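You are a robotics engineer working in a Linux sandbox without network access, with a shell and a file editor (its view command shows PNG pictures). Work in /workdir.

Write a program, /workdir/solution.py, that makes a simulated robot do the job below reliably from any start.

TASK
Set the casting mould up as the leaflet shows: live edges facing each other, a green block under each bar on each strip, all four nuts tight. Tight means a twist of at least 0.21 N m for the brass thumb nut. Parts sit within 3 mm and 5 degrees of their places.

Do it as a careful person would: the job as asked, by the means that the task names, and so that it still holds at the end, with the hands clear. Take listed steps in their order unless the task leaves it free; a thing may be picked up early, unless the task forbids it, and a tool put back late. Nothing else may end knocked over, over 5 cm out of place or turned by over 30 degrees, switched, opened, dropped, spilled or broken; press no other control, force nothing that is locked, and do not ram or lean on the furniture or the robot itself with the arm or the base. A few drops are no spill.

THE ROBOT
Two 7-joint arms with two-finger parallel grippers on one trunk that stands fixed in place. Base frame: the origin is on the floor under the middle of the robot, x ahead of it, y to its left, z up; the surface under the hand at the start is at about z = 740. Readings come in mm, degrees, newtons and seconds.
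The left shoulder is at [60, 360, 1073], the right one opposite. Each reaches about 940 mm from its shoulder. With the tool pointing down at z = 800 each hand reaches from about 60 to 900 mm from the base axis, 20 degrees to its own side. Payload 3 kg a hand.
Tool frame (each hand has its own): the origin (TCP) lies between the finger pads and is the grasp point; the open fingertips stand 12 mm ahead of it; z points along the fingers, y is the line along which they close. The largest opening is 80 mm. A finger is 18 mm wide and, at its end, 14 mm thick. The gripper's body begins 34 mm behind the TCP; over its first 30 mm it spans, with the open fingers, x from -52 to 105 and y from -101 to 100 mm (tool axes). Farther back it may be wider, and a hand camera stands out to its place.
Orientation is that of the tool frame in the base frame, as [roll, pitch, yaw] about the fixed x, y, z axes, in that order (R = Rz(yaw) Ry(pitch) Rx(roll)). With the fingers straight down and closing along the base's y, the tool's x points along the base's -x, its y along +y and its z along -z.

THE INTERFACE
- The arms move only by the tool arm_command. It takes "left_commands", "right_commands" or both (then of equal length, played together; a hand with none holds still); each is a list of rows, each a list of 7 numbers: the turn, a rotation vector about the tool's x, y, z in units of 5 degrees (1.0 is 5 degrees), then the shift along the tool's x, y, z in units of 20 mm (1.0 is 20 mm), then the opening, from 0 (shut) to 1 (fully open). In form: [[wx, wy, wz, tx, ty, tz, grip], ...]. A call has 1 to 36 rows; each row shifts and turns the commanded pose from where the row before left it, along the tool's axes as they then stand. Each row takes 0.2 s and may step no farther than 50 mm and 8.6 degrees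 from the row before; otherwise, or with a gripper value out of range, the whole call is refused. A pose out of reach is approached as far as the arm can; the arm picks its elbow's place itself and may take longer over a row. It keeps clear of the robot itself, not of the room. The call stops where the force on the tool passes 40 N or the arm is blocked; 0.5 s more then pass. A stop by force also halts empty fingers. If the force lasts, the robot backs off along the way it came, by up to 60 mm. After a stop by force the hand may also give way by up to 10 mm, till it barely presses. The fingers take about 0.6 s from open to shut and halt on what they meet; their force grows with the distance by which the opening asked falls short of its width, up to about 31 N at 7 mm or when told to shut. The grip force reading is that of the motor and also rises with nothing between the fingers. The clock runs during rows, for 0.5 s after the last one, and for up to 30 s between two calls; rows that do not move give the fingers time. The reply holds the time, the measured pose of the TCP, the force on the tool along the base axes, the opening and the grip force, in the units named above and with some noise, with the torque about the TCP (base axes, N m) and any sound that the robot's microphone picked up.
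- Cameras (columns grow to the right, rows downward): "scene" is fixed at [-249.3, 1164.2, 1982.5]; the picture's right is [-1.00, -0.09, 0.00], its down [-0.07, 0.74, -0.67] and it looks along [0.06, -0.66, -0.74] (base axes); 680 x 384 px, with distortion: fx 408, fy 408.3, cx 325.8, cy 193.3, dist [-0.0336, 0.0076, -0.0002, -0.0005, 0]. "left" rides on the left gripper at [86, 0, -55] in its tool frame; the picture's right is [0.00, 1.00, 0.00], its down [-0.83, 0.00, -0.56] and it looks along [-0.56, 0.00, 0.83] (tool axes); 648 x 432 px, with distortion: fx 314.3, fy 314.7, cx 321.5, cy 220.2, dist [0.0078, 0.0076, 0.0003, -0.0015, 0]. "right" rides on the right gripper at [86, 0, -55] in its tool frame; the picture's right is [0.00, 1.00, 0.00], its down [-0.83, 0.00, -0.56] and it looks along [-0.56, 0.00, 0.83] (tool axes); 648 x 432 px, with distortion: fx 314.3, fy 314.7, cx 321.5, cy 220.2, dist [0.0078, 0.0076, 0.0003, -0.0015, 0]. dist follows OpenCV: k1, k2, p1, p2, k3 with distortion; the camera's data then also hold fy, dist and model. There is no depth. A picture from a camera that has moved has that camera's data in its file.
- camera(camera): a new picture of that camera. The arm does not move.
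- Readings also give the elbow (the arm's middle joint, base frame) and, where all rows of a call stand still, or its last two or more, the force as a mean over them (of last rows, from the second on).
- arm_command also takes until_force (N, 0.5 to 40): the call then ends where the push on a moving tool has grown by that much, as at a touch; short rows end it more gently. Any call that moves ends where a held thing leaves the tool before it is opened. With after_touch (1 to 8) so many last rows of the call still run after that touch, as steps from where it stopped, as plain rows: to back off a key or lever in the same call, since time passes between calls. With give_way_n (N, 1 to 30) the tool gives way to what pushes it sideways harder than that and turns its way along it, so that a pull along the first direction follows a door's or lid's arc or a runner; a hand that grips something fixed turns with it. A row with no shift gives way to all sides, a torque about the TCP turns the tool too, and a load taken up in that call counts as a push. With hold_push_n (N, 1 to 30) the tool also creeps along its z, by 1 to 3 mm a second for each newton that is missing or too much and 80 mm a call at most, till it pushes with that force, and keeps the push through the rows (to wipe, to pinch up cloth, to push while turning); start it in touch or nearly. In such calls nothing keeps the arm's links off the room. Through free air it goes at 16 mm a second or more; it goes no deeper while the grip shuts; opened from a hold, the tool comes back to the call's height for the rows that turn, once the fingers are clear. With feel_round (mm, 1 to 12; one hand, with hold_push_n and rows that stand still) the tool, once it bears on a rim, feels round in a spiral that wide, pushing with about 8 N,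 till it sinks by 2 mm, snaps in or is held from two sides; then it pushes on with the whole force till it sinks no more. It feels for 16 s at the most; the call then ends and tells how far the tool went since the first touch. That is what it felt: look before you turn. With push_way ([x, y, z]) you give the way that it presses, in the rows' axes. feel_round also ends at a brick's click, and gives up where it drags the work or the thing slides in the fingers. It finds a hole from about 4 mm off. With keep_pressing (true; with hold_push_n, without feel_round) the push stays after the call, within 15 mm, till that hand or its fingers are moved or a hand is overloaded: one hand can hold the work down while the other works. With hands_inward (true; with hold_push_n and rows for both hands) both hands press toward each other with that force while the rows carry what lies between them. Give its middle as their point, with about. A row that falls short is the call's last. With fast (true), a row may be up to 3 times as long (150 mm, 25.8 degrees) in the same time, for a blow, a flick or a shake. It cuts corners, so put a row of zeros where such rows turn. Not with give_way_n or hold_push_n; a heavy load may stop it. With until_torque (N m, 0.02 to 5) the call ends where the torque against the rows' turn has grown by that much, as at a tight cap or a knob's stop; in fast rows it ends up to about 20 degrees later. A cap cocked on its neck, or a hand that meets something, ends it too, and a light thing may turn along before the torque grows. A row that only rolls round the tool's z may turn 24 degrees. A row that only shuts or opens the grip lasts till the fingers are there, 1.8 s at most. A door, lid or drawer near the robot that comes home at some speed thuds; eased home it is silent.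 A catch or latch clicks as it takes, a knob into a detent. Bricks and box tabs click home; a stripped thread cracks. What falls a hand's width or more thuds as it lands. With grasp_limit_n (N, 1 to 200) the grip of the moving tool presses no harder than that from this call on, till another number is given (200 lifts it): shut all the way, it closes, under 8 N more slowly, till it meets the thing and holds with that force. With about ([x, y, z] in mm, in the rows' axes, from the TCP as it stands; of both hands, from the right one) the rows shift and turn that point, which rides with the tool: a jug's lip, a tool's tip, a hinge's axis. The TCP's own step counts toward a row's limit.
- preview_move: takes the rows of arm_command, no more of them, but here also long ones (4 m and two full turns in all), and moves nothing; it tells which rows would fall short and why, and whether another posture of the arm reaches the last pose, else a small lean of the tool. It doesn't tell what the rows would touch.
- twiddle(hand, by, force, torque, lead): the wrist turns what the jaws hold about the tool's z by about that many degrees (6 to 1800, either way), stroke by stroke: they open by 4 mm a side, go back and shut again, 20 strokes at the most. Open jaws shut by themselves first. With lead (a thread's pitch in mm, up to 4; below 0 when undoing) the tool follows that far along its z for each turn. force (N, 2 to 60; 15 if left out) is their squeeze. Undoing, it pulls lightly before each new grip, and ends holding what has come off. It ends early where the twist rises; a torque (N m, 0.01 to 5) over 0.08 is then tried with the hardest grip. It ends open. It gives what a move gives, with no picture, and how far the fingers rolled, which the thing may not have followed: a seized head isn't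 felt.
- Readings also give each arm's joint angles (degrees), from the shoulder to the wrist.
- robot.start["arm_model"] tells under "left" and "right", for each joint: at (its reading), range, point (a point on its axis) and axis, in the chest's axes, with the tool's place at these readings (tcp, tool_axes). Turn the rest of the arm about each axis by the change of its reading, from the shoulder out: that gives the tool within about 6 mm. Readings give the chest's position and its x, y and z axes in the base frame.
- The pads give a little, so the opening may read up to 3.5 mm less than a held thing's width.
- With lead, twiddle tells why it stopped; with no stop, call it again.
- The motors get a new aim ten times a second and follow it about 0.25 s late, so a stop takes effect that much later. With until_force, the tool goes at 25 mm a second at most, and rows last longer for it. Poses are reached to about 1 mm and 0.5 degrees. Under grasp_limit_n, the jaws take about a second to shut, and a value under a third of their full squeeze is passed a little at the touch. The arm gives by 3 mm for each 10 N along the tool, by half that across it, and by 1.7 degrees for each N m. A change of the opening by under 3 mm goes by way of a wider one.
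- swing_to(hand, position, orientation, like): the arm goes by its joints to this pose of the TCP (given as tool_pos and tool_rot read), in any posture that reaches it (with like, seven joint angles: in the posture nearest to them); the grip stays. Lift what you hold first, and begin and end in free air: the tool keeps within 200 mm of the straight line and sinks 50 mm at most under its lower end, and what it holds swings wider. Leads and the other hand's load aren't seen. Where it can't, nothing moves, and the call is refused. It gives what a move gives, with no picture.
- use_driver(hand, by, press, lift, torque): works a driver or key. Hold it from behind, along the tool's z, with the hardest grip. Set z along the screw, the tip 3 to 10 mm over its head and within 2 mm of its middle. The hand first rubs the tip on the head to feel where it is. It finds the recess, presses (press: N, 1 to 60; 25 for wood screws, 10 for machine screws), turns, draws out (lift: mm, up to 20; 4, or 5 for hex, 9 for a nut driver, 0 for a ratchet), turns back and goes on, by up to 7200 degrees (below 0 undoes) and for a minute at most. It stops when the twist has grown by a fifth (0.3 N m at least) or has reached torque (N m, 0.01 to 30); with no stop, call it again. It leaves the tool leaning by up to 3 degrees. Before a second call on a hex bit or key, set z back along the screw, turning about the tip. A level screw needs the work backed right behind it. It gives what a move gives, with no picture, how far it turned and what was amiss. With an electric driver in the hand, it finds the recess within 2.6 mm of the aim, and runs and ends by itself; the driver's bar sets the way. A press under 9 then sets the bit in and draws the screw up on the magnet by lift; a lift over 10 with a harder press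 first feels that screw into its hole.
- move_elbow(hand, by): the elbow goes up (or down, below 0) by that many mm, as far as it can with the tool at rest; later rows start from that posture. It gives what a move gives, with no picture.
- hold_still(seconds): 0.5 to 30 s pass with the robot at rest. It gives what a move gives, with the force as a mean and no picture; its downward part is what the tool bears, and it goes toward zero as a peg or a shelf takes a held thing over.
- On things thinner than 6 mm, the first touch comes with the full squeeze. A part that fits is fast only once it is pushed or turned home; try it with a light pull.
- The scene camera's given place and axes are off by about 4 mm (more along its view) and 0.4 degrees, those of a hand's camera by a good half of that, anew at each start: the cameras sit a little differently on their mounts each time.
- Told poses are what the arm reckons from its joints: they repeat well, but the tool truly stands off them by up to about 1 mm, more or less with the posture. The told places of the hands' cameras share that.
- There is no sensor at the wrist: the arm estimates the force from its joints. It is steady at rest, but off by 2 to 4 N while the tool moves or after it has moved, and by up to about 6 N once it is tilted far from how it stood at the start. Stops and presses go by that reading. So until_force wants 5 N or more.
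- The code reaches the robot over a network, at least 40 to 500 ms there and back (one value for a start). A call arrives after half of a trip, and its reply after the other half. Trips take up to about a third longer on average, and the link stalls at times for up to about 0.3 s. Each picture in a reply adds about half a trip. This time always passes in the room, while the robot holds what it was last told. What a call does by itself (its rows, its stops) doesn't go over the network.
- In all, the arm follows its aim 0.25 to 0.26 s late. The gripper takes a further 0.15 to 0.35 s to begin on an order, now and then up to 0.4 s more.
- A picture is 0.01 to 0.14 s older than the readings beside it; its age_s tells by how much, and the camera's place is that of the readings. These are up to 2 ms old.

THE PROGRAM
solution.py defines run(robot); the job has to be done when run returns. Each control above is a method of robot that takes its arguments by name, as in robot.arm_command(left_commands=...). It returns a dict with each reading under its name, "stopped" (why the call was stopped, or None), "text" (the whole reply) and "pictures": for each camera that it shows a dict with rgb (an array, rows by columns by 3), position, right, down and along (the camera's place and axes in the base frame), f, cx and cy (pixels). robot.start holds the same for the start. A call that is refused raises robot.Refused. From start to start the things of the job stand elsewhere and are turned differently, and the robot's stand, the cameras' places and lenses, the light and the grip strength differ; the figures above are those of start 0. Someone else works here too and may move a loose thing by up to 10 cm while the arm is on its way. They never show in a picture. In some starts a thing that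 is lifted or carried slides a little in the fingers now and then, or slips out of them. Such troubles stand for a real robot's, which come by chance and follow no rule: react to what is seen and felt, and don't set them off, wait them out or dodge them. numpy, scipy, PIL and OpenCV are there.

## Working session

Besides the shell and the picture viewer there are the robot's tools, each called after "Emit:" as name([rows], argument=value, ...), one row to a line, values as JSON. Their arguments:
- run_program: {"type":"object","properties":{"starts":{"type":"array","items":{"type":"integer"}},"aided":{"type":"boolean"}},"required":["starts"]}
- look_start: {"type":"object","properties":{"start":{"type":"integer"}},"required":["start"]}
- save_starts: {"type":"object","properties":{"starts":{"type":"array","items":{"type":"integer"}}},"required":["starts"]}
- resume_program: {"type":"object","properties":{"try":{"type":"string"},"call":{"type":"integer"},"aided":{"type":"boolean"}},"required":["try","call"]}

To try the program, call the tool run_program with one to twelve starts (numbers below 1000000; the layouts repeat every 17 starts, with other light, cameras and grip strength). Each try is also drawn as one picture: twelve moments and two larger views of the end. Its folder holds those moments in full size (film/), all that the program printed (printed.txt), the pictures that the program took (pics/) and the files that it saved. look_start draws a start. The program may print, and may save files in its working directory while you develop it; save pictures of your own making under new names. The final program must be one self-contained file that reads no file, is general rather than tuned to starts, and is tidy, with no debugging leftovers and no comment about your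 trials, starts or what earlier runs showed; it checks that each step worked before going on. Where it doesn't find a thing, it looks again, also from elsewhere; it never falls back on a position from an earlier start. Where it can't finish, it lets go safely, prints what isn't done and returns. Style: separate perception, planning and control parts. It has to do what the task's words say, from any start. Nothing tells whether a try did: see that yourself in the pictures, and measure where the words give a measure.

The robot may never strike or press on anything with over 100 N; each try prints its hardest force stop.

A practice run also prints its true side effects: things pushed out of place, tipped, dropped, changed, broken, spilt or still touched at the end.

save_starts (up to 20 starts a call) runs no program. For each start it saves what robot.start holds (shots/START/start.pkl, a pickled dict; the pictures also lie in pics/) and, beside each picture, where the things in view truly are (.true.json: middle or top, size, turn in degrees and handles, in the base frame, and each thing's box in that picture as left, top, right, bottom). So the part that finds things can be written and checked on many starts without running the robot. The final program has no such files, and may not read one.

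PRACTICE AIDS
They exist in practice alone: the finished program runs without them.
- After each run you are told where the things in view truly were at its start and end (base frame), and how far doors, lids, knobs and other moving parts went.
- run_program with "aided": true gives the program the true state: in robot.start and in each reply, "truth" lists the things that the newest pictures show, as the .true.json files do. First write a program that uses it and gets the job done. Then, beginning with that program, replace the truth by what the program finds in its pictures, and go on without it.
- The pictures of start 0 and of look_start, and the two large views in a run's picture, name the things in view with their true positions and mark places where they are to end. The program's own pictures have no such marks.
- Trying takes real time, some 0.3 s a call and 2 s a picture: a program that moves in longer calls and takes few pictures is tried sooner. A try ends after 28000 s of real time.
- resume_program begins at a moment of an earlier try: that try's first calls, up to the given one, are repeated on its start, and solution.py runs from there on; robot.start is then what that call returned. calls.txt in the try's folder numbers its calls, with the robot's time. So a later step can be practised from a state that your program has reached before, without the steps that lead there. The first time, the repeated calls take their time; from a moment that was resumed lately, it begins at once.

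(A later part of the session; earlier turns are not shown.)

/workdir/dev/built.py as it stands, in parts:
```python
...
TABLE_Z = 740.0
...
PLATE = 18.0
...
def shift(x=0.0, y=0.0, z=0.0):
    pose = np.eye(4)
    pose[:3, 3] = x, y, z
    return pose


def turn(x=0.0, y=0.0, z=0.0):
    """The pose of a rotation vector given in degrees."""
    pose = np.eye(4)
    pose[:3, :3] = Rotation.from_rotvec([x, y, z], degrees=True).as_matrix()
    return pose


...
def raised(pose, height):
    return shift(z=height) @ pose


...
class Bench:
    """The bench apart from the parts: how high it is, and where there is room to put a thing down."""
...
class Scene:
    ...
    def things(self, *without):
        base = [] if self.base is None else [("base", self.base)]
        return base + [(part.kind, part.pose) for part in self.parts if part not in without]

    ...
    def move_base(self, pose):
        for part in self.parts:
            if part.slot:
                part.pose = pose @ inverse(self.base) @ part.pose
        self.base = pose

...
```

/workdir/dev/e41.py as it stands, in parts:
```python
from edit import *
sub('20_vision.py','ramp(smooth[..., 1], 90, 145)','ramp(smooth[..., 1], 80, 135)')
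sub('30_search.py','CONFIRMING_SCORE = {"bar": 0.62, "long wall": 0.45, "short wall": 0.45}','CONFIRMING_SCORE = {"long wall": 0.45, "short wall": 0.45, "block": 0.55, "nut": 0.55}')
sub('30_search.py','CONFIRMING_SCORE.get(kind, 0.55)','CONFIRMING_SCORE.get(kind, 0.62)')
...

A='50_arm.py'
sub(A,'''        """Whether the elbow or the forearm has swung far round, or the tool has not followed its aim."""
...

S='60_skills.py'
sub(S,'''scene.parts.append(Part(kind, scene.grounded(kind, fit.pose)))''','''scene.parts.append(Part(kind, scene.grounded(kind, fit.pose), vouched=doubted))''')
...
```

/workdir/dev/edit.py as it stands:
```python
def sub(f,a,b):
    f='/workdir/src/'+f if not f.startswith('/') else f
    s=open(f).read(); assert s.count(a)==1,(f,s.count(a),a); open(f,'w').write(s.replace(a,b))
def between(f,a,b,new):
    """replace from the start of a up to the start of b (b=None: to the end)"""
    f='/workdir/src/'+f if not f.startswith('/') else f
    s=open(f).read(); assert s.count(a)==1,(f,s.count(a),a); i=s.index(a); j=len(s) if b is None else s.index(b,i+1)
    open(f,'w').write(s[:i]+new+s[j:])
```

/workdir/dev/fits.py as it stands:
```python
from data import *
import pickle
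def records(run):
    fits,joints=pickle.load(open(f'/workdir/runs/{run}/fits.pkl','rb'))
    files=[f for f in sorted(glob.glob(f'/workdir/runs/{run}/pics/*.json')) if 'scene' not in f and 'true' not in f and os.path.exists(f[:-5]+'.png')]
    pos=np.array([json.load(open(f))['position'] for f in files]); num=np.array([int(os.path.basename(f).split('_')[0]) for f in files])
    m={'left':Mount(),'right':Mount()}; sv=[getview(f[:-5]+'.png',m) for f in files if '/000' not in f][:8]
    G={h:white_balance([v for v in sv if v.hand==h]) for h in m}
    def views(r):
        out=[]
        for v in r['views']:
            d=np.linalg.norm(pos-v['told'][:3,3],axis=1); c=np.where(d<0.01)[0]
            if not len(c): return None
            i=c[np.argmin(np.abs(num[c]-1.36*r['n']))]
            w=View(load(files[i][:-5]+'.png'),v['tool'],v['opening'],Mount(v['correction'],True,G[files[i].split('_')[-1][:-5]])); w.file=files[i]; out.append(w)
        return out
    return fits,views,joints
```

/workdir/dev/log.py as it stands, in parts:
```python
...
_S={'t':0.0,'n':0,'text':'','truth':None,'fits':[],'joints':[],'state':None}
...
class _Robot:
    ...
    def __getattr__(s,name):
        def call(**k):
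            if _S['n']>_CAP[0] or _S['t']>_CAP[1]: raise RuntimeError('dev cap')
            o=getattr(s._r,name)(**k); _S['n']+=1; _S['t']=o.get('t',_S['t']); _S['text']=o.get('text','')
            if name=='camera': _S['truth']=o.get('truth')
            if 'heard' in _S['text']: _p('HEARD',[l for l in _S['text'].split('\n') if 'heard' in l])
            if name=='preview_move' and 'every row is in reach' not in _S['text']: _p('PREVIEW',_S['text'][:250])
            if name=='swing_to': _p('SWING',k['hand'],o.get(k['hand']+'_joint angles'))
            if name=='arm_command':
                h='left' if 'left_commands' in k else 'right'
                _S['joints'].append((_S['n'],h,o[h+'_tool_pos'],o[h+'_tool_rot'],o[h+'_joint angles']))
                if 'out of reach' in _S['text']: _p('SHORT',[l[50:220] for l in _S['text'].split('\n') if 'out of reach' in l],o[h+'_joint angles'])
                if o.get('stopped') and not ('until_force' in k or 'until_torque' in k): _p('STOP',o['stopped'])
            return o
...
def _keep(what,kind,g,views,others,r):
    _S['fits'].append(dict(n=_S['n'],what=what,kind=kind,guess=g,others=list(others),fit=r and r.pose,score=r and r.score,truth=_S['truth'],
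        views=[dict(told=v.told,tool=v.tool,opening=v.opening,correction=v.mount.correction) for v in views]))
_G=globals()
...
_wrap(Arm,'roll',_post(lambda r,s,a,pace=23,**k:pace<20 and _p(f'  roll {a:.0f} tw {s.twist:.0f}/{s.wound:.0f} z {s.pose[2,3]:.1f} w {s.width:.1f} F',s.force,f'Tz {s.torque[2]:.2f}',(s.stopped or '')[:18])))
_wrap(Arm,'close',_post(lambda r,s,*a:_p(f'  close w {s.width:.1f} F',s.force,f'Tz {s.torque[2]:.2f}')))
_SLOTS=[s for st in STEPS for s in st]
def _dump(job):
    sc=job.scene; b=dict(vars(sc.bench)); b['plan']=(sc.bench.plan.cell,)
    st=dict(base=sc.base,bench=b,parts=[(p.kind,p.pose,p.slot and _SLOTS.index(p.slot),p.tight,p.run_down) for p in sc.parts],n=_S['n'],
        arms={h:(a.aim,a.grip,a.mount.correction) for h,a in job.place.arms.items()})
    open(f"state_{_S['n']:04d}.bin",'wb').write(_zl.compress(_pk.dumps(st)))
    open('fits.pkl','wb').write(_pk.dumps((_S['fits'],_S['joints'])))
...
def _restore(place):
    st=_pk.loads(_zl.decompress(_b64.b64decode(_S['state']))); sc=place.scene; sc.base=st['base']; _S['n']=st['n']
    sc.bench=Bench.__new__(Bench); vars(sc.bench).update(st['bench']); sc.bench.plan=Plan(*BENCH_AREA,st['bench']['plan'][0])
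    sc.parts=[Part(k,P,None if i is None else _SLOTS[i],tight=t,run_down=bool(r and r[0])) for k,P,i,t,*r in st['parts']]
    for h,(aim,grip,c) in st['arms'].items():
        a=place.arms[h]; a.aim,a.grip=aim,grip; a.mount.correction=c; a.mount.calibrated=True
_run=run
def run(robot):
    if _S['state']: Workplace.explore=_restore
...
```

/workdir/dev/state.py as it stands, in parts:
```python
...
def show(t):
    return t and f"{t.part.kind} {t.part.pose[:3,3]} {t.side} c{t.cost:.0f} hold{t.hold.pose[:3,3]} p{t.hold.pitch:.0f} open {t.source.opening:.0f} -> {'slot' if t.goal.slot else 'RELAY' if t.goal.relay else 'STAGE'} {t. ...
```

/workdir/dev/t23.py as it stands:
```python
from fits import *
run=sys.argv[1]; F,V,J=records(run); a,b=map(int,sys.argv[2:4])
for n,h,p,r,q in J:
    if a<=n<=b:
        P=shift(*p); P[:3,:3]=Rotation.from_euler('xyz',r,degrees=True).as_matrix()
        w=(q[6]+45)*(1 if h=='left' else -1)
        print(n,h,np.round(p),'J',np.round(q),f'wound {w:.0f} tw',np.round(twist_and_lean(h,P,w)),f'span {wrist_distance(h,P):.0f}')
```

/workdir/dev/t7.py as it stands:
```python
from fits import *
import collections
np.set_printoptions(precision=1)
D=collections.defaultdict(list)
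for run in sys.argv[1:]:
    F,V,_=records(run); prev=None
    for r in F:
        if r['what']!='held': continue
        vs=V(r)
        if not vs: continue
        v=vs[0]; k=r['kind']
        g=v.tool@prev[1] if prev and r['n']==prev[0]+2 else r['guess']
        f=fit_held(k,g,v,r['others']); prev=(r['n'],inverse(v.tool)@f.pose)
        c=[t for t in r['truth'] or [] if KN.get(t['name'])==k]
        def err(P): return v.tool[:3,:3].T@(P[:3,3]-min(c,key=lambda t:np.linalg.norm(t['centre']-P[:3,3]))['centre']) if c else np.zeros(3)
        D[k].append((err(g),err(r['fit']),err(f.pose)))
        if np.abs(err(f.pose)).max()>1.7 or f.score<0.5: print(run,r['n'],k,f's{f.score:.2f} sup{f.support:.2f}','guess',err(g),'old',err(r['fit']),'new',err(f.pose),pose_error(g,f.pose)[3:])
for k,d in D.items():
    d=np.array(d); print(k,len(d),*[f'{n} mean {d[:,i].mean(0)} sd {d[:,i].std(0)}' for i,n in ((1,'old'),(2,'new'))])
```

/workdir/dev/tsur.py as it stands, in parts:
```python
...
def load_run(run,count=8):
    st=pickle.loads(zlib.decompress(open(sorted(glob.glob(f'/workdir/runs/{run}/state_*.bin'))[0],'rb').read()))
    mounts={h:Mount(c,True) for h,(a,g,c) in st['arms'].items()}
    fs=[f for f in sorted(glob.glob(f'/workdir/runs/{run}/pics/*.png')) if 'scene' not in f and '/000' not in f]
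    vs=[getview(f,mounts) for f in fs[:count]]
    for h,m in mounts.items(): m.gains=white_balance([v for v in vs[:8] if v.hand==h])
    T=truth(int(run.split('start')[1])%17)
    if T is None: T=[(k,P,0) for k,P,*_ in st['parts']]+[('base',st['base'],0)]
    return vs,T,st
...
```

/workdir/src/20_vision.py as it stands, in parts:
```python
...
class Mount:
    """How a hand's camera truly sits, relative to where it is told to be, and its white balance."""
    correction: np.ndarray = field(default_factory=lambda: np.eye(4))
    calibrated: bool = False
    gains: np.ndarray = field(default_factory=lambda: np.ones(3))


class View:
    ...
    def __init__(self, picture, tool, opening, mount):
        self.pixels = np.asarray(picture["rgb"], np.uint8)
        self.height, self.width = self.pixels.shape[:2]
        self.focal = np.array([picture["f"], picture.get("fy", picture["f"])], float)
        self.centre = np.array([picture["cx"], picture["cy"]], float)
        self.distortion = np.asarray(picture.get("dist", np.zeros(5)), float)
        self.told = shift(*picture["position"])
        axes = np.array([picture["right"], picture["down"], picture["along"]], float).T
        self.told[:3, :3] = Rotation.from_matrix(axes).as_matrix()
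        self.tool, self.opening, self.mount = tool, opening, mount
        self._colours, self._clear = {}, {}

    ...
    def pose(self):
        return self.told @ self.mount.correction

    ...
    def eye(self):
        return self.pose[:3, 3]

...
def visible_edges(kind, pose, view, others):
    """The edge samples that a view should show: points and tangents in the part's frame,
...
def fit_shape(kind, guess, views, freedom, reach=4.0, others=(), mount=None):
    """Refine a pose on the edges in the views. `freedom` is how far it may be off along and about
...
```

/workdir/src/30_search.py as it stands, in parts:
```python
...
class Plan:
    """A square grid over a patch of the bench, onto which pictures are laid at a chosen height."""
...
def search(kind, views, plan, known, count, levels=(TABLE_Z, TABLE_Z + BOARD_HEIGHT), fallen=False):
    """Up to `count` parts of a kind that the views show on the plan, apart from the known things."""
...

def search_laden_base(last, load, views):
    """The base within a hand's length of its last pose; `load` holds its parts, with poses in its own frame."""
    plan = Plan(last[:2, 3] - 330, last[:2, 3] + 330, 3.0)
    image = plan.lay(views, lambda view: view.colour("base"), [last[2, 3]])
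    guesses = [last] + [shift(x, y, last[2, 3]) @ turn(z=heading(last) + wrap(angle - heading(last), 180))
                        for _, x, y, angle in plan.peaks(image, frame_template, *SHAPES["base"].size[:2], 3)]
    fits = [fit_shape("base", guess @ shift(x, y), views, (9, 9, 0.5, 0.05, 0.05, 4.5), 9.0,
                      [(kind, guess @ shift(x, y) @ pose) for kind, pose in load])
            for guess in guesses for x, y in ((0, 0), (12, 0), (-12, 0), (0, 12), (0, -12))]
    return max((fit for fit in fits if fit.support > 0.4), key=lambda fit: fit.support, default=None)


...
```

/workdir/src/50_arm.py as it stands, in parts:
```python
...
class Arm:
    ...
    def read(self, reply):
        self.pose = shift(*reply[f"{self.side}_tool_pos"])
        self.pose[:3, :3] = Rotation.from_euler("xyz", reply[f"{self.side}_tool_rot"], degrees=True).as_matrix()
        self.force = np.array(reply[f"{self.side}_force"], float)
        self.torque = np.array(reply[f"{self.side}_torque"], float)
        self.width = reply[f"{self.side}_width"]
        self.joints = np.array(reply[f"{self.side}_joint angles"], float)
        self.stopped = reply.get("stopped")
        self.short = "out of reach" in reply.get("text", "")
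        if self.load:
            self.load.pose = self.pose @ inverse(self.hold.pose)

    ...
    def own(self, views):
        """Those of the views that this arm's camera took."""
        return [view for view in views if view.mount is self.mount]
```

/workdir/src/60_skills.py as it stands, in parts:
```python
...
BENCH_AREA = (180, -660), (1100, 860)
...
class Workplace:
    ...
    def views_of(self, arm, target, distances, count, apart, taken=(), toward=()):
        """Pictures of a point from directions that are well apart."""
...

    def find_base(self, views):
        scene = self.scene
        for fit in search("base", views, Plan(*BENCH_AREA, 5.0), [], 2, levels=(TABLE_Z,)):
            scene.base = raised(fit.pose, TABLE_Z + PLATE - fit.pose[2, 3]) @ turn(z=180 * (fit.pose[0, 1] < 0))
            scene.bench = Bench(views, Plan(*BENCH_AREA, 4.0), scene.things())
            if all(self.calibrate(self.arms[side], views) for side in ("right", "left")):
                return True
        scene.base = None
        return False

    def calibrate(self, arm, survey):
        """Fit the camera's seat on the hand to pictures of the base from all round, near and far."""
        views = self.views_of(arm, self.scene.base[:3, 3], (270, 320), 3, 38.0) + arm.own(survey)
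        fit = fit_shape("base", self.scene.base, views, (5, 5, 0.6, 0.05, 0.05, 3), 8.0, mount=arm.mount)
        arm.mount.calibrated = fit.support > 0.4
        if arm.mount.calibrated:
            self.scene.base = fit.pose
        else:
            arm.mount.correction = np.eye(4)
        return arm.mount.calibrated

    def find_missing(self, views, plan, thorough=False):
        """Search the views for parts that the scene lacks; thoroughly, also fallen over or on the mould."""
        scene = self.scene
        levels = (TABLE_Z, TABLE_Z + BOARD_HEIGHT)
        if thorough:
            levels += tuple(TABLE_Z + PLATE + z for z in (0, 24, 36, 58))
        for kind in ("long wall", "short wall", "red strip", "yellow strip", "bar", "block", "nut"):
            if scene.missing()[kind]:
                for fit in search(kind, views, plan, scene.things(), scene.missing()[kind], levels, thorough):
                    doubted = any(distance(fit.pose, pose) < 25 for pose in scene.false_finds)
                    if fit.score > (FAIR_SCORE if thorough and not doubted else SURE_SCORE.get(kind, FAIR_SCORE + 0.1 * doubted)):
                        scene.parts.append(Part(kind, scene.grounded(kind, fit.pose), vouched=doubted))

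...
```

```bash
cd /workdir/dev && python3 - <<'E'
from edit import *
sub('20_vision.py','''    """How a hand's camera truly sits, relative to where it is told to be, and its white balance."""
''','''    """How a hand's camera truly sits, relative to where it is told to be, and its white balance.
    `bias` is added to all places that its arm tells, so that both arms agree."""
''')
sub('20_vision.py','''    gains: np.ndarray = field(default_factory=lambda: np.ones(3))
''','''    gains: np.ndarray = field(default_factory=lambda: np.ones(3))
    bias: np.ndarray = field(default_factory=lambda: np.zeros(3))
''')
sub('20_vision.py','''shift(*picture["position"])''','''shift(*(picture["position"] + mount.bias))''')
sub('50_arm.py','''shift(*reply[f"{self.side}_tool_pos"])''','''shift(*(reply[f"{self.side}_tool_pos"] + self.mount.bias))''')
sub('50_arm.py','''        return [view for view in views if view.mount is self.mount]''','''        return [view for view in views if view.mount is self.mount]

    def add_bias(self, bias, views):
        """Shift all places that this arm tells, also in the views that it has taken already."""
        self.mount.bias = self.mount.bias + bias
        self.pose, self.aim = shift(*bias) @ self.pose, shift(*bias) @ self.aim
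        for view in self.own(views):
            view.told, view.tool = shift(*bias) @ view.told, shift(*bias) @ view.tool''')
between('60_skills.py','    def find_base(self, views):','    def find_missing(','''    def find_base(self, views):
        """Find the base and make both arms agree on its place."""
        scene, arms = self.scene, [self.arms["right"], self.arms["left"]]
        for fit in search("base", views, Plan(*BENCH_AREA, 5.0), [], 2, levels=(TABLE_Z,)):
            scene.base = raised(fit.pose, TABLE_Z + PLATE - fit.pose[2, 3]) @ turn(z=180 * (fit.pose[0, 1] < 0))
            scene.bench = Bench(views, Plan(*BENCH_AREA, 4.0), scene.things())
            places = [scene.base[:3, 3].copy() for arm in arms if self.calibrate(arm, views)]
            if len(places) == len(arms):
                scene.base[:3, 3] = np.mean(places, axis=0)
                for arm, place in zip(arms, places):
                    arm.add_bias(scene.base[:3, 3] - place, views)
                return True
        scene.base = None
        return False

    def calibrate(self, arm, survey):
        """Fit the camera's seat on the hand to pictures of the base from all round, near and far."""
        views = self.views_of(arm, self.scene.base[:3, 3], (270, 320), 3, 38.0) + arm.own(survey)
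        fit = fit_shape("base", self.scene.base, views, (5, 5, 0.6, 0.05, 0.05, 3), 8.0, mount=arm.mount)
        arm.mount.calibrated = fit.support > 0.4
        if arm.mount.calibrated:
            self.scene.base = fit.pose
        else:
            arm.mount.correction = np.eye(4)
        return arm.mount.calibrated

''')
sub('60_skills.py','''        scene = self.scene
        for play in (3.0, 9.0):
            fit = fit_shape("base", scene.base, views, (play, play, 0.5, 0.05, 0.05, play / 2), play, scene.things()[1:])
            if fit.support > 0.45:
                scene.move_base(fit.pose)
                return True
        return False
''','''        fit = refit_base(self.scene.base, views, self.scene.things()[1:])
        if fit:
            self.scene.move_base(fit.pose)
        return bool(fit)
''')
sub('30_search.py','''def search_laden_base(''','''def refit_base(last, views, others):
    """The base near its last pose, or None. It is moved only in directions across which enough edges show."""
    tangents = np.vstack([np.zeros((0, 3))] + [visible_edges("base", last, view, others)[1] for view in views])
    shown = (np.abs(tangents[:, 1::-1]) > 0.8).sum(axis=0) >= 6
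    for play in (3.0, 9.0):
        fit = fit_shape("base", last, views, (*np.where(shown, play, 0.15), 0.5, 0.05, 0.05, play / 2), play, others)
        if fit.support > 0.45:
            return fit
    return None


def search_laden_base(''')
s=open('log.py').read()
s=s.replace("correction=v.mount.correction)","correction=v.mount.correction,bias=v.mount.bias)")
s=s.replace("arms={h:(a.aim,a.grip,a.mount.correction) for h,a in job.place.arms.items()})","arms={h:(a.aim,a.grip,a.mount.correction) for h,a in job.place.arms.items()},extra={h:(a.mount.gains,a.mount.bias) for h,a in job.place.arms.items()})")
s=s.replace("a.mount.calibrated=True\n","a.mount.calibrated=True\n        if 'extra' in st: a.mount.gains,a.mount.bias=st['extra'][h]\n")
s=s.replace("_S['text']=o.get('text','')\n","_S['text']=o.get('text',''); _S['o']=o\n")
s=s.replace("""f'Tz {s.torque[2]:.2f}')))""","""f'Tz {s.torque[2]:.2f}','G',_S['o'].get(s.side+'_grasp_force'))))""")
open('log.py','w').write(s)
s=open('fits.py').read()
s=s.replace("pos-v['told'][:3,3]","pos+v.get('bias',0)-v['told'][:3,3]").replace("[:-5]]))","[:-5]],v.get('bias',np.zeros(3))))")
open('fits.py','w').write(s)
s=open('tsur.py').read()
s=s.replace("    fs=[f for f","    for h in st.get('extra',()): mounts[h].bias=st['extra'][h][1]\n    fs=[f for f")
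open('tsur.py','w').write(s)
E
cd .. && dev/build.sh dev/log.py; grep -n "^\[597\|^\[59[56]" runs/032_start35/printed.txt; grep -n -B3 -A2 "no way there" runs/032_start35/printed.txt | cut -c1-260;  grep -n -B4 -A3 "fell short" runs/032_start43/printed.txt | cut -c1-260; grep -n -B6 -A3 "not in the fingers" runs/032_start34/printed.txt | cut -c1-220; cat dev/mock.py | head -80
```

```text
264:[595|1026]   close w 26.5 F [0.1 0.6 0.6] Tz 0.13
265:[597|1035] STOP stopped in row 14 (right hand): the held thing left the tool; the commanded pose is now the measured one
200-[437|672]   lower gap 0.4 xy [-0.1 -0.9] F [-0.6  0.6 -0.9] T [-0.9 -1.7  4.8] 
201-[438|673]   close w 21.5 F [-0.7  1.1 -0.3] Tz 0.43
202-[438|673]   take right [-10.2   0.    8.1] planned [-10.    0.    7.7] J [ 127.9  -34.3 -143.3  135.4  -52.6   25.5   30.1]
203:it found no way there; nothing moved
204-[444|685]   lower gap 3.0 xy [ 0.4 -0.6] F [-1.3 -0.9  5.2] T [-2.7 -1.   3. ] stopped in row 9 (
205-[446|688] plan bar [ 392.4 -324.6  755. ] h90.0 t0.0 right c9 hold[-10.    0.    7.7] p0 tw[40.6  0.   0. ] -> slot [532.1  27.6 810.3]
152-[345|453]  held bar s0.92 n41 d(tool)[-0.2  0.2  0.3] rot[-0.  -0.5  0.1] in tool [-9.8  0.2  8.3] ERR[-1.1  0.2  0.8] t0
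153-[347|458]   lower gap 9.5 xy [ 0.4 -0.4] F [-0.8 -1.3  1.4] T [1.5 0.2 1.6] stopped in row 19 
154-[348|460]   press [0.3 0.  0.4] F [ 0.4 -1.5  6.5] T [0.2 1.8 1.1] 
155-[350|462] plan bar [ 590.1 -166.4  755. ] h0.1 t0.0 left c11 hold[-10.    0.    7.7] p0 tw[90.4  0.  -0. ] -> slot [555.1 229.6 809.5]
156:the right arm fell short
157-[352|470] plan bar [ 590.1 -166.4  755. ] h0.1 t0.0 left c11 hold[-10.    0.    7.7] p0 tw[90.4  0.  -0. ] -> slot [555.1 229.6 809.5]
158-[358|477]  confirm bar [ 589.7 -167.   756.2] h-0.1 t0.2 s0.87 d[-0.4 -0.6  1.2  0.1  0.2 -0.2] ERR[-0.3  0.   1.2] t0
159-[358|477] plan bar [ 589.7 -167.   755. ] h-0.1 t0.0 left c11 hold[-10.    0.    7.7] p0 tw[90.3  0.  -0. ] -> slot [555.1 229.6 809.5]
38-[126|189]  confirm long wall [600.4 306.4 770.2] h-0.2 t1.3 s0.67 d[-0.1 -0.3  0.2 -1.3  0.4 -0.4] ERR[0.4 1.4 0.2] t0
39-[126|189] plan long wall [600.4 306.4 770. ] h-0.2 t0.0 left c16 hold[-24.   0.  23.] p0 tw[50.7  0.  -0. ] -> slot [687.5  53.1 773.4]
40-[129|194]   lower gap 0.3 xy [-0.1  0.3] F [-2.7 -0.4 -1.2] T [ 1.2 -3.8  0.1] 
41-[130|196]   close w 11.5 F [-0.2 -0.9 -1.3] Tz 0.04
42-[130|196]   take left [-24.1  -0.   23.5] planned [-24.   0.  23.] J [  2.3  25.1   3.2 132.6  -3.9  22.2   8.5]
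43-[134|201]  held long wall s0.35 n32 d(tool)[0.  0.3 0.3] rot[-0.3 -0.7 -0.1] in tool [-24.    0.3  23.9] ERR[0.1 0.3 0.6] t0
44:a long wall is not in the fingers as it should be
45-[139|210]   lower gap 2.6 xy [ 0.4 -0.4] F [-0.2  0.5  0.3] T [-1.7 -0.6 -0.5] stopped in row 9 (
46-[147|218]  sits long wall True [ -0.6 -56.2  14.4] h-180.0 t0.4
47-[147|218]  sits yellow strip True [ 0.  31.1 11.1] h-0.4 t0.5
"""smoke test: runs solution.py on a kinematic stand-in with perfect perception. usage: mock.py LAYOUT"""
import sys,os,importlib.util,time
from tplan import scene_of
import numpy as np
from scipy.spatial.transform import Rotation as R
src=open('/workdir/solution.py').read(); os.makedirs('/tmp/mock',exist_ok=True); os.chdir('/tmp/mock')
cut=src.find('# ---- development logging'); cut=len(src) if cut<0 else cut
import types; M=types.ModuleType('sol'); sys.modules['sol']=M; G=M.__dict__
exec(compile(src[:cut],'solution.py','exec'),G)
S=scene_of(int(sys.argv[1]))
class Bot:
    class Refused(Exception): pass
    def __init__(s):
        s.P={'left':M.shift(602,310,1104)@M.DOWN,'right':M.shift(593,-175,1011)@M.DOWN}; s.w={h:80. for h in s.P}; s.tw={h:M.twist_and_lean(h,s.P[h])[0] for h in s.P}; s.t=0; s.n=0; s.start=s.rep()
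    def rep(s):
        o={'t':s.t,'text':'every row is in reach','stopped':None}
        for h,P in s.P.items():
            o.update({h+'_tool_pos':P[:3,3].tolist(),h+'_tool_rot':R.from_matrix(P[:3,:3]).as_euler('xyz',degrees=True).tolist(),h+'_force':[0,0,0],h+'_torque':[0,0,0],h+'_width':s.w[h],h+'_joint angles':[0]*6+[s.tw[h]*(1 if h=='left' else -1)-45]})
        return o
    def arm_command(s,left_commands=None,right_commands=None,**k):
        s.n+=1
        for h,rows in (('left',left_commands),('right',right_commands)):
            if not rows: continue
            assert 1<=len(rows)<=36
            for r in rows:
                r=np.array(r); a=np.linalg.norm(r[:3])*5
                assert np.linalg.norm(r[3:6])*20<=50 and (a<=8.6 or a<=24 and not r[:2].any() and not r[3:6].any()) and 0<=r[6]<=1,r
                s.P[h]=s.P[h]@M.shift(*r[3:6]*20)@M.turn(*r[:3]*5); s.tw[h]=M.twist_and_lean(h,s.P[h],s.tw[h])[0]; s.t+=.2
                s.w[h]=r[6]*80 if r[6] else 26.5+s.n%2*1.5
        s.t+=.7; return s.rep()
    def preview_move(s,**k): return s.rep()
    def hold_still(s,**k): return s.rep()
    def camera(s,**k): return s.rep()
def explore(self):
    sc=self.scene; sc.base=S.base; sc.bench=M.Bench.__new__(M.Bench); vars(sc.bench).update(vars(S.bench)); sc.bench.plan=M.Plan(*M.BENCH_AREA,4.0)
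    sc.parts=[M.Part(p.kind,p.pose) for p in S.parts]
def find_again(self,part):
    part.lost=False; P=M.shift(*part.pose[:2,3],760)@M.turn(z=M.heading(part.pose))@M.turn(x=0 if part.kind in M.ROUND else 180 if 'strip' in part.kind else 90)
    part.pose=M.raised(P,749-M.lowest(part.kind,P))
class V:
    def __init__(s,arm): s.tool=s.told=arm.pose; s.opening=arm.width; s.mount=arm.mount
M.Workplace.find_base_again=lambda s:setattr(s.scene,'base_lost',False); M.Workplace.explore=explore; M.Workplace.find_again=find_again; M.Arm.look=lambda s:V(s); M.Arm.holds_width=lambda s,w:not G.get('_S',{}).pop('empty',0)
G['fit_shape']=lambda k,g,*a,**kw:M.Fit(g,.9,50,score=.9); G['confirm']=G['fit_held']=G['fit_shape']
exec(compile('\n'*src[:cut].count('\n')+src[cut:],'solution.py','exec'),G)
b=Bot(); t=time.time(); G['run'](b); print('sim',round(b.t),'real',round(time.time()-t))
```

```bash
cd /workdir/dev && python3 t23.py 032_start43 345 354; python3 t23.py 032_start35 428 450; python3 t7.py $(cd ../runs; ls -d 032_*) | cut -c1-200; cd ..; grep -n -B12 -A14 "block doesn't sit right" runs/032_start36/printed.txt | sed -e 's/in tool \[[^]]*\]//; s/stopped in row.*//; s/  */ /g' | cut -c1-150 | head -70
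```

```text
346 right [562. 120. 862.] J [   6.   52.   48.   90.  -44.   58. -111.] wound 66 tw [90. -0. -0.] span 605
347 right [562. 119. 826.] J [   8.   55.   46.   89.  -46.   55. -110.] wound 65 tw [90. -0. -0.] span 607
348 right [560. 120. 818.] J [   8.   56.   45.   90.  -47.   54. -110.] wound 64 tw [89. -1. -0.] span 606
349 right [560. 120. 818.] J [   8.   56.   45.   90.  -46.   54. -110.] wound 64 tw [89. -0. -0.] span 606
350 right [559. 120. 865.] J [   7.   51.   47.   91.  -44.   57. -110.] wound 65 tw [89. -1. -1.] span 602
352 right [ 395. -519. 1075.] J [-64. -39.  35. 148.  24.  67. -45.] wound 0 tw [-20.   0.  -1.] span 350
354 left [ 580. -145.  895.] J [ 53.  48. -13.  71.   8.  69. -19.] wound 26 tw [29.  2.  8.] span 667
428 left [ 400.  520. 1078.] J [-45. -33.  18. 148.  11.  64. -34.] wound 11 tw [20. -0. -0.] span 357
430 right [ 529. -447.  895.] J [ 100.  -21. -109.  137.  -39.   46.  -40.] wound -5 tw [25. -7.  3.] span 402
433 right [ 531. -426.  825.] J [ 118.  -26. -131.  139.  -41.   30.   22.] wound -66 tw [-37.  -0.   0.] span 390
435 right [ 531. -426.  825.] J [ 118.  -26. -131.  139.  -41.   30.   22.] wound -66 tw [-37.  -0.   0.] span 390
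436 right [ 531. -425.  798.] J [ 122.  -30. -136.  138.  -47.   28.   26.] wound -71 tw [-37.  -0.   0.] span 395
437 right [ 532. -426.  763.] J [ 128.  -34. -143.  135.  -53.   26.   30.] wound -75 tw [-37.  -0.   0.] span 402
438 right [ 532. -426.  763.] J [ 128.  -34. -143.  135.  -53.   26.   30.] wound -75 tw [-38.  -0.   0.] span 403
439 right [ 531. -426.  798.] J [ 122.  -30. -136.  138.  -47.   28.   26.] wound -71 tw [-38.  -0.   0.] span 394
440 right [ 532. -425. 1020.] J [ 106.   20. -116.  136.   22.   56.  -24.] wound -21 tw [-38.  -0.   0.] span 418
441 right [ 532. -426. 1020.] J [ 106.   20. -116.  136.   22.   56.  -24.] wound -21 tw [-38.  -0.   0.] span 418
443 right [ 392. -334.  789.] J [ 134.  -14. -143.  162.  -54.   11.  -46.] wound 1 tw [40. -0. -0.] span 256
444 right [ 392. -335.  763.] J [ 126.  -25. -139.  156.  -78.   17.  -28.] wound -17 tw [40. -0. -0.] span 266
445 right [ 392. -335.  763.] J [ 126.  -25. -139.  156.  -78.   17.  -28.] wound -17 tw [40. -0. -0.] span 266
446 right [ 392. -335.  813.] J [ 105.  -13. -113.  164.  -50.   16.  -50.] wound 5 tw [40. -0. -0.] span 250
447 right [ 392. -334. 1020.] J [ 52. -50. -46. 158. -37.  67. -55.] wound 10 tw [40. -0.  0.] span 290
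450 right [ 372. -337.  895.] J [  4. -17.   1. 166.  -5.  38. -21.] wound -24 tw [-19.  -4.   7.] span 256
032_start23 278 block s0.34 sup0.47 guess [ 0.9 -0.4 -0.7] old [ 0.7 -0.3 -1.1] new [ 0.7 -0.3 -1.1] [ 0.1  0.3 -0. ]
032_start23 298 block s0.47 sup0.54 guess [-0.  -0.1 -0.4] old [ 0.  -0.2 -0.4] new [ 0.  -0.2 -0.4] [-0.   0.2  0. ]
032_start34 114 long wall s0.78 sup0.78 guess [ 1.6  1.4 -0. ] old [ 1.6  1.7 -0. ] new [ 1.6  1.7 -0.1] [-0.5 -0.   0. ]
032_start34 134 long wall s0.42 sup0.42 guess [0.1 0.  0.3] old [0.1 0.3 0.6] new [0.2 0.3 0.6] [-0.3 -0.9 -0.1]
032_start34 190 short wall s0.74 sup0.86 guess [ 0.3  1.2 -0.4] old [0.4 1.9 0.1] new [0.4 2.  0. ] [-0.6 -0.3 -0.1]
032_start34 192 short wall s0.81 sup0.90 guess [0.7 2.2 0.1] old [0.5 2.3 0.6] new [0.5 2.4 0.6] [0.1 0.1 0.1]
032_start34 240 block s0.48 sup0.51 guess [-0.2  1.1  0.3] old [-0.2  0.8 -0.3] new [-0.3  0.7  1.1] [ 0.1 -0.  -0. ]
032_start34 262 block s0.62 sup0.62 guess [ 0.4  1.7 -0.7] old [0.3 2.2 5. ] new [0.3 1.8 0.4] [-0.  -1.5 -0. ]
032_start34 306 block s0.57 sup0.57 guess [ 0.6  1.4 -1.7] old [ 0.9  2.  -1.4] new [ 0.9  1.9 -1.4] [-0.1  0.1 -0. ]
032_start34 308 block s0.58 sup0.58 guess [ 0.   1.5 -2. ] old [ 0.2  1.8 -1.9] new [ 0.2  1.8 -1.9] [-0.2  0.2  0. ]
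032_start34 524 nut s0.84 sup0.84 guess [-101.1  -40.7  -32.6] old [-101.3  -40.4  -32.8] new [-101.3  -40.4  -32.8] [-0.   0.4 -0. ]
032_start35 200 long wall s0.74 sup0.74 guess [ 0.1 -1.8 -0.4] old [ 0.1 -2.2  0. ] new [ 0.1 -2.2  0. ] [-0.4  0.7 -0.2]
032_start35 271 long wall s0.72 sup0.72 guess [-1.1 -2.   0.5] old [-1.  -1.8  0.5] new [-1.  -1.7  0.5] [ 0.3 -0.  -0.1]
032_start35 350 block s0.64 sup0.64 guess [-1.6  0.5 -0.4] old [-1.8  0.7 -0.5] new [-1.8  0.7 -0.5] [-0.2  0.2 -0. ]
032_start35 352 block s0.72 sup0.72 guess [-1.5  0.6 -0.6] old [-1.8  0.9 -0.5] new [-1.8  0.9 -0.5] [-0.6  0.4 -0. ]
032_start35 480 bar s0.94 sup0.94 guess [-2.3  0.2 -0.8] old [-2.5 -0.  -0.5] new [-2.5 -0.  -0.5] [ 0.  -0.4 -0.2]
032_start35 552 nut s0.85 sup0.85 guess [-110.4    0.2  -31. ] old [-110.5    0.4  -30.9] new [-110.5    0.4  -30.9] [-0.1  0.4  0. ]
032_start36 138 red strip s0.92 sup0.92 guess [1.3 0.1 1.5] old [1.3 0.3 1.7] new [1.3 0.4 1.7] [-0.  -0.2 -0. ]
032_start36 946 nut s0.85 sup0.85 guess [-164.3   83.  -110. ] old [-164.1   82.8 -109.5] new [-164.1   82.8 -109.5] [ 0.1  0.4 -0. ]
032_start37 62 red strip s0.90 sup0.90 guess [-0.2 -0.2 -0.8] old [-0.3  1.2  1.9] new [-0.3  1.2  1.9] [-0.1 -0.1 -0.4]
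032_start37 64 red strip s0.90 sup0.90 guess [-0.9  1.   2.3] old [-0.8  1.3  2.3] new [-0.8  1.3  2.3] [0.1 0.1 0.1]
032_start37 137 long wall s0.82 sup0.82 guess [-0.8  0.5 -0.3] old [-0.8  1.8  0.2] new [-0.8  1.8  0.1] [ 1.4  0.3 -0.1]
032_start37 139 long wall s0.79 sup0.79 guess [-0.7  2.1  0.1] old [-0.7  1.9  0.2] new [-0.7  1.9  0.2] [-0.2  0.1 -0. ]
032_start37 159 long wall s0.77 sup0.77 guess [-0.5 -0.1 -2.6] old [-0.5  0.8  3.4] new [-0.5  0.8  3.4] [-1.   0.  -0.3]
032_start37 161 long wall s0.77 sup0.77 guess [-0.7  0.6  3. ] old [-0.7  0.6  3. ] new [-0.7  0.6  3. ] [-0.   0.1 -0. ]
032_start37 187 long wall s0.76 sup0.76 guess [0.5 0.7 1.5] old [0.5 1.9 1.8] new [0.5 1.9 1.8] [-1.2 -0.2 -0.1]
032_start37 189 long wall s0.76 sup0.76 guess [0.9 1.3 2.4] old [0.9 1.  2.4] new [0.9 1.  2.4] [0.3 0.3 0. ]
032_start37 309 block s0.49 sup0.49 guess [ 0.4  0.3 -0.6] old [ 0.   1.2 -1. ] new [ 0.   1.3 -1. ] [-0.3  0.3  0. ]
032_start37 311 block s0.21 sup0.36 guess [-0.3  0.9 -0.5] old [-0.3  0.9 -0.5] new [-0.3  0.9 -0.5] [-0.1 -0.  -0. ]
032_start41 179 short wall s0.78 sup0.92 guess [-2.5  0.7 -4.3] old [-2.1  0.9  0.1] new [-2.2  0.7  1.8] [-0.3  5.6 -0.2]
032_start41 181 short wall s0.90 sup0.96 guess [-2.4  0.6  1.8] old [-2.2  1.   0. ] new [-2.3  0.7  1.8] [-0.2  0.1 -0. ]
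032_start41 244 block s0.91 sup0.91 guess [-1.7  0.4 -0.7] old [-1.8  1.  -0.3] new [-1.8  1.  -0.3] [ 0.1  0.4 -0. ]
032_start41 286 block s0.66 sup0.86 guess [-2.1  0.5 -0.8] old [-2.2  0.6 -0.8] new [-2.2  0.6 -0.8] [ 0.   0.6 -0. ]
032_start41 304 block s0.89 sup0.89 guess [-1.7 -0.  -0.5] old [-1.9  0.2 -0.2] new [-1.9  0.3 -0.1] [-0.   0.5  0. ]
032_start41 349 bar s0.95 sup0.95 guess [-1.5  1.  -0.8] old [-1.7  1.3 -0.7] new [-1.7  1.3 -0.7] [-0.1  0.1 -0.1]
032_start43 432 nut s0.82 sup0.82 guess [-101.5  -42.5  -32.5] old [-101.4  -43.   -32.3] new [-101.4  -43.   -32.3] [-0.1  0.4 -0. ]
032_start44 452 block s0.46 sup0.62 guess [ 0.2 -0.  -0.4] old [ 0.1  0.1 -0.3] new [ 0.1  0.1 -0.6] [-0.1  0.2  0. ]
032_start44 548 nut s0.85 sup0.85 guess [ -15.3  107.1 -106.9] old [ -14.7  107.7 -106. ] new [ -15.2  107.6 -105.6] [0.1 0.5 0. ]
032_start47 102 red strip s0.88 sup0.88 guess [0.4 0.1 0.3] old [-0.2 -0.1  1.8] new [-0.2 -0.1  1.8] [-0.3  0.4  0.3]
032_start50 232 block s0.44 sup0.47 guess [0.1 0.9 0.1] old [-0.   1.1 -0.2] new [-0.   1.   0.7] [ 0.  -2.3 -0. ]
032_start50 298 bar s0.87 sup0.87 guess [ 0.1 -0.1 -2.6] old [ 0.1 -0.3 -2.3] new [ 0.1 -0.3 -2.3] [ 0.1 -0.6  0.3]
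032_start50 440 nut s0.85 sup0.85 guess [-59.8 143.4 -32. ] old [-59.6 143.9 -31.7] new [-59.6 143.9 -31.7] [-0.   0.3 -0. ]
red strip 26 old mean [0.  0.1 1. ] sd [0.7 0.7 0.6] new mean [0.  0.1 1.1] sd [0.7 0.7 0.6]
yellow strip 24 old mean [-0.2 -0.1  0.1] sd [0.5 0.5 0.5] new mean [-0.2 -0.1  0.1] sd [0.5 0.5 0.5]
long wall 57 old mean [0.  0.  0.6] sd [0.7 0.8 0.8] new mean [0.  0.  0.5] sd [0.7 0.8 0.8]
short wall 40 old mean [-0.2  0.3  0.4] sd [0.8 0.7 0.4] new mean [-0.2  0.4  0.5] sd [0.8 0.7 0.5]
block 86 old mean [-0.3  0.4 -0.2] sd [0.7 0.6 0.8] new mean [-0.3  0.4 -0.3] sd [0.7 0.6 0.6]
bar 20 old mean [-0.5  0.2  0.2] sd [0.8 0.6 0.7] new mean [-0.5  0.2  0.2] sd [0.8 0.6 0.7]
nut 40 old mean [-13.8   6.4  -8.6] sd [37.4 32.  24.7] new mean [-13.8   6.4  -8.5] sd [37.4 32.  24.6]
169-[812|1227] plan block [457.8 13.6 751.3] h-92.7 t1.7 left c7 hold[ 0. 0. 10.] p0 tw[-29.2 -0. -0. ] -> slot [671.2 46.9 792.9]
170-[815|1233] lower gap 0.5 xy [ 0.4 -0.1] F [0.5 1. 3.2] T [0.5 1. 0.7] 
171-[816|1234] close w 23.0 F [0.8 1.3 3.2] Tz 0.05
172-[816|1234] take left [-0.1 0. 10.4] planned [ 0. 0. 10.] J [ 9.6 35.4 27.2 127.2 -37.8 25.4 -47.9]
173-[820|1240] held block s0.63 n20 d(tool)[-0. 0.1 -0.2] rot[ 0.2 0.5 -0. ] ERR[-0.3 0.5 -0.6] t0
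174-[820|1240] base [635. -5.5 757.9] h-92.3 t0.1 d [-0.9 0. 0. 0.4] ERR[ 0. 0.5 -0.1] t0
175-[822|1242] held block s0.74 n21 d(tool)[-0.1 -0.1 -0.1] rot[-0.2 0.4 -0. ] ERR[-0. 0.4 -0.7] t1
176-[824|1245] lower gap 2.1 xy [1. 0.4] F [-2.7 1.2 4. ] T [ 0.2 -0.6 0.8] 
177-[832|1254] sits block True [55.2 34.3 34.4] h90.0 t2.2
178-[832|1254] sits block True [-54.5 -31.9 35.2] h90.0 t3.6
179-[832|1254] sits block True [ 55.5 -33.4 34.3] h90.0 t1.6
180-[832|1254] sits block False [-56. 37.1 33.5] h5.2 t14.7
181:a block doesn't sit right
182-[832|1254] plan block [674. 49.2 791.3] h-87.1 t14.7 right c37 hold[-3.6 0. 13.5] p15 tw[-59.7 -7.5 -28.7] -> slot [670.5 48.4 792.9]
183-[840|1270] confirm block [672.1 48.3 793.1] h-87.5 t2.2 s0.79 d[ 0.7 -1.5 2.3 -12.1 -3.3 -0. ] ERR[0.1 0.3 0.1] t0
184-[840|1270] plan block [672.1 48.3 793.1] h-92.6 t2.2 right c11 hold[ 0. 0. 10.] p0 tw[-81.3 0. 0. ] -> slot [671. 47.6 793.1]
185-[845|1279] lower gap -0.5 xy [ 0.4 -0.4] F [0.8 0.4 0.9] T [-0.8 1.1 1.7] 
186-[846|1280] close w 23.2 F [0.5 0.3 1.2] Tz 0.20
187-[846|1280] take right [ 0.5 -0. 9.6] planned [ 0. 0. 10.] J [33.7 53.2 -0.1 77.2 0.2 49.7 36.3]
188-[850|1283] held block s0.85 n26 d(tool)[-0.3 0.4 -0.1] rot[-0.1 0.3 -0. ] ERR[-0.5 0. 0. ] t0
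189-[852|1285] held block s0.91 n27 d(tool)[-0.2 0.1 -0.1] rot[-0.4 0.3 -0. ] ERR[-0.2 0.6 -0.3] t0
190-[854|1288] lower gap 1.3 xy [0.7 0.4] F [-0.4 0. 3.4] T [-1. 3. 2.] 
191-[862|1298] base [634.6 -6.5 758.1] h-92.6 t0.1 d [ 1.1 -0.3 0.1 -0. ] ERR[-0.4 -0.5 0.1] t0
192-[862|1298] sits block False [55.2 35.2 33.2] h90.1 t2.6
193:a block doesn't sit right
194-[862|1298] sits block True [-55.1 -32.2 34. ] h90.0 t2.4
195-[862|1298] sits block True [ 55.4 -33.3 34. ] h92.6 t1.0
196-[862|1298] sits block True [-56.3 34.2 34. ] h90.0 t2.4
197-[862|1298] plan block [667.3 -63.3 791.2] h-2.5 t2.6 right c10 hold[ 0. 0. 10.] p0 tw[-73.6 -0. -0. ] -> slot [665.7 -63. 793. ]
198-[868|1306] base [634.8 -5.9 758.5] h-92.6 t0.1 d [-0.6 0.2 0.4 -0. ] ERR[-0.2 0.1 0.5] t0
199-[868|1306] confirm block [666.8 -62.3 792.6] h-133.7 t1.6 s0.87 d[ -0.4 1. 1.4 -0.5 2.4 -131.2] ERR[-0.2 0.7 -0.4] t0
200-[868|1306] plan block [666.8 -62.3 792.6] h-92.6 t1.6 right c9 hold[ 0. 0. 10.] p0 tw[-73.8 0. 0. ] -> slot [665.9 -62.4 793.3]
201-[871|1312] lower gap -0.1 xy [0.1 0.2] F [-0.5 0. 0.4] T [ 0.8 -1.1 1.7] 
202-[872|1314] close w 23.2 F [-0.4 -0.5 0.7] Tz 0.12
203-[872|1314] take right [ 0.1 -0. 9.9] planned [ 0. 0. 10.] J [28.7 43.2 -2.8 96.3 2.9 40.9 27.1]
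204-[876|1316] held block s0.85 n26 d(tool)[-0.6 0.2 -0.5] rot[ 0.2 -0.3 -0. ] ERR[-0.6 0.2 0.5] t0
205-[878|1318] held block s0.79 n24 d(tool)[-0.1 0. -0. ] rot[ 0. -0.2 -0. ] ERR[-0.5 0.6 0.9] t1
206-[880|1322] lower gap 0.8 xy [-0.4 -0.4] F [-0.8 1.1 1.8] T [-0.2 -1.9 1.3] 
207-[888|1331] base [634.5 -6.4 758.3] h-92.6 t0.1 d [ 0.8 -0.3 -0.2 0.1] ERR[-0.5 -0.4 0.3] t0
```

```bash
cd /workdir && grep -h " take " runs/03[12]_*/printed.txt | sed 's/.*J \[//; s/\]//' | awk '{n++; a=$1<0?-$1:$1; c=$3<0?-$3:$3; e=$5<0?-$5:$5; if(a>100||c>90||e>90) print} END{print n}'; grep -c SWING runs/032*/printed.txt | tr '\n' ' '; grep -n -B14 -A10 "no way to take" runs/032_start23/printed.txt | sed -e 's/in tool \[[^]]*\]//; s/stopped in row.*//; s/  */ /g' | cut -c1-170
```

```text
there is no way to take a yellow strip
there is no way to take a yellow strip
there is no way to take a yellow strip
there is no way to take a yellow strip
there is no way to take a yellow strip
there is no way to take a yellow strip
there is no way to take a yellow strip
 136.   -43.  -136.4  126.   -57.7   34.3   43.1
 112.7  -22.5 -129.3  158.3  -46.1   30.4   27.8
 125.8  -26.  -141.   153.3  -70.2   17.    51.5
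  85.9  -37.2 -127.4  151.9  -83.7   28.5   12.3
  74.2  -50.4 -117.6  151.7  -91.3   43.2   13.8
 151.9  -53.8 -117.3  146.7  -88.7   45.8  -26.2
there is no way to take a block
 127.9  -34.3 -143.3  135.4  -52.6   25.5   30.1
 101.7  -31.9 -131.7  151.9  -77.    23.9   -1.4
 -71.7  -23.7  141.2  158.5   80.1   14.9 -100.2
332
runs/032_start23/printed.txt:4 runs/032_start34/printed.txt:1 runs/032_start35/printed.txt:5 runs/032_start36/printed.txt:5 runs/032_start37/printed.txt:2 runs/032_start39/printed.txt:5 runs/032_start41/printed.txt:0 runs/032_start43/printed.txt:1 runs/032_start44/printed.txt:4 runs/032_start46/printed.txt:4 runs/032_start47/printed.txt:0 runs/032_start50/printed.txt:1 121-[317|554] lower gap -0.1 xy [0.3 0.1] F [-2.8 -0.8 1.2] T [ 0.8 -1.7 -1.7] 
122-[318|555] close w 23.0 F [-2.9 -1.1 0.3] Tz -0.19
123-[318|555] take left [-0. 0. 10.1] planned [ 0. 0. 10.] J [-16.6 43. 53.3 125.2 -56.4 41. -35.3]
124-[322|559] held block s0.57 n19 d(tool)[-0.1 -0.8 -0.3] rot[-0.4 0.4 0. ] ERR[-0.5 0. -0.8] t0
125-[324|561] held block s0.59 n20 d(tool)[ 0.1 0.1 -0.1] rot[ 0.2 0.5 -0. ] ERR[ 0.2 -0.7 -0.6] t0
126-[326|566] lower gap 1.2 xy [-0.5 0.6] F [-0.1 -0.6 -0.3] T [-0.2 1.9 -1.2] 
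127-[334|576] base [435.6 73.2 758.6] h-21.6 t0.1 d [ 0.7 0.3 0.1 -0. ] ERR[-0.4 0.2 0.6] t0
128-[334|576] sits block False [ 56.7 -34.1 33.3] h-112.5 t20.0
129-a block doesn't sit right
130-[334|576] sits block True [-54.8 33.4 34.2] h66.5 t0.8
131-[334|576] sits block True [-53.5 -32.4 34.5] h21.6 t2.3
132-[334|576] sits block True [55.4 33.6 34.9] h-90.0 t3.2
133-[336|587] SWING left [10.7, -20.3, 22.1, 140.3, 8.6, 58.9, 27.1]
134-[342|594] confirm block [473.4 21.7 792.6] h-134.3 t2.4 s0.88 d[ 0.9 -2.1 1.4 -17.7 -0.9 -0. ] ERR[-0.6 -0.3 -0.4] t0
135:there is no way to take a block
136-[342|594] sits block True [ 54.5 -33.8 34.4] h0.0 t2.4
137-[348|602] sits block True [ 54.6 -33.5 34.5] h21.6 t3.9
138-[348|602] sits block True [-54.8 33.5 34.3] h21.6 t0.3
139-[348|602] sits block True [-53.5 -32.1 34.7] h21.6 t2.4
140-[348|602] sits block True [55.7 33.2 34.7] h-90.1 t3.0
141-[348|602] plan bar [ 505.9 -312.9 755. ] h175.1 t0.0 right c14 hold[-10. 0. 7.7] p0 tw[-56.2 -0. -0. ] -> slot [486.7 53.6 810.3]
142-[356|617] confirm bar [ 506.2 -312.6 753.5] h175.2 t1.2 s0.92 d[-0.3 -0.3 -1.5 1.2 -0.1 0.1] ERR[ 0.2 -0.6 -1.5] t0
143-[356|617] plan bar [ 506.2 -312.6 755. ] h175.2 t0.0 right c14 hold[-10. 0. 7.7] p0 tw[-56.1 -0. -0. ] -> slot [486.7 53.6 810.3]
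144-[359|624] lower gap -0.0 xy [-0.4 0.3] F [ 0.8 1.3 -1.5] T [-0.9 -0.1 -0.9] 
145-[360|625] close w 21.8 F [ 0. 1.4 -0.9] Tz -0.10
```

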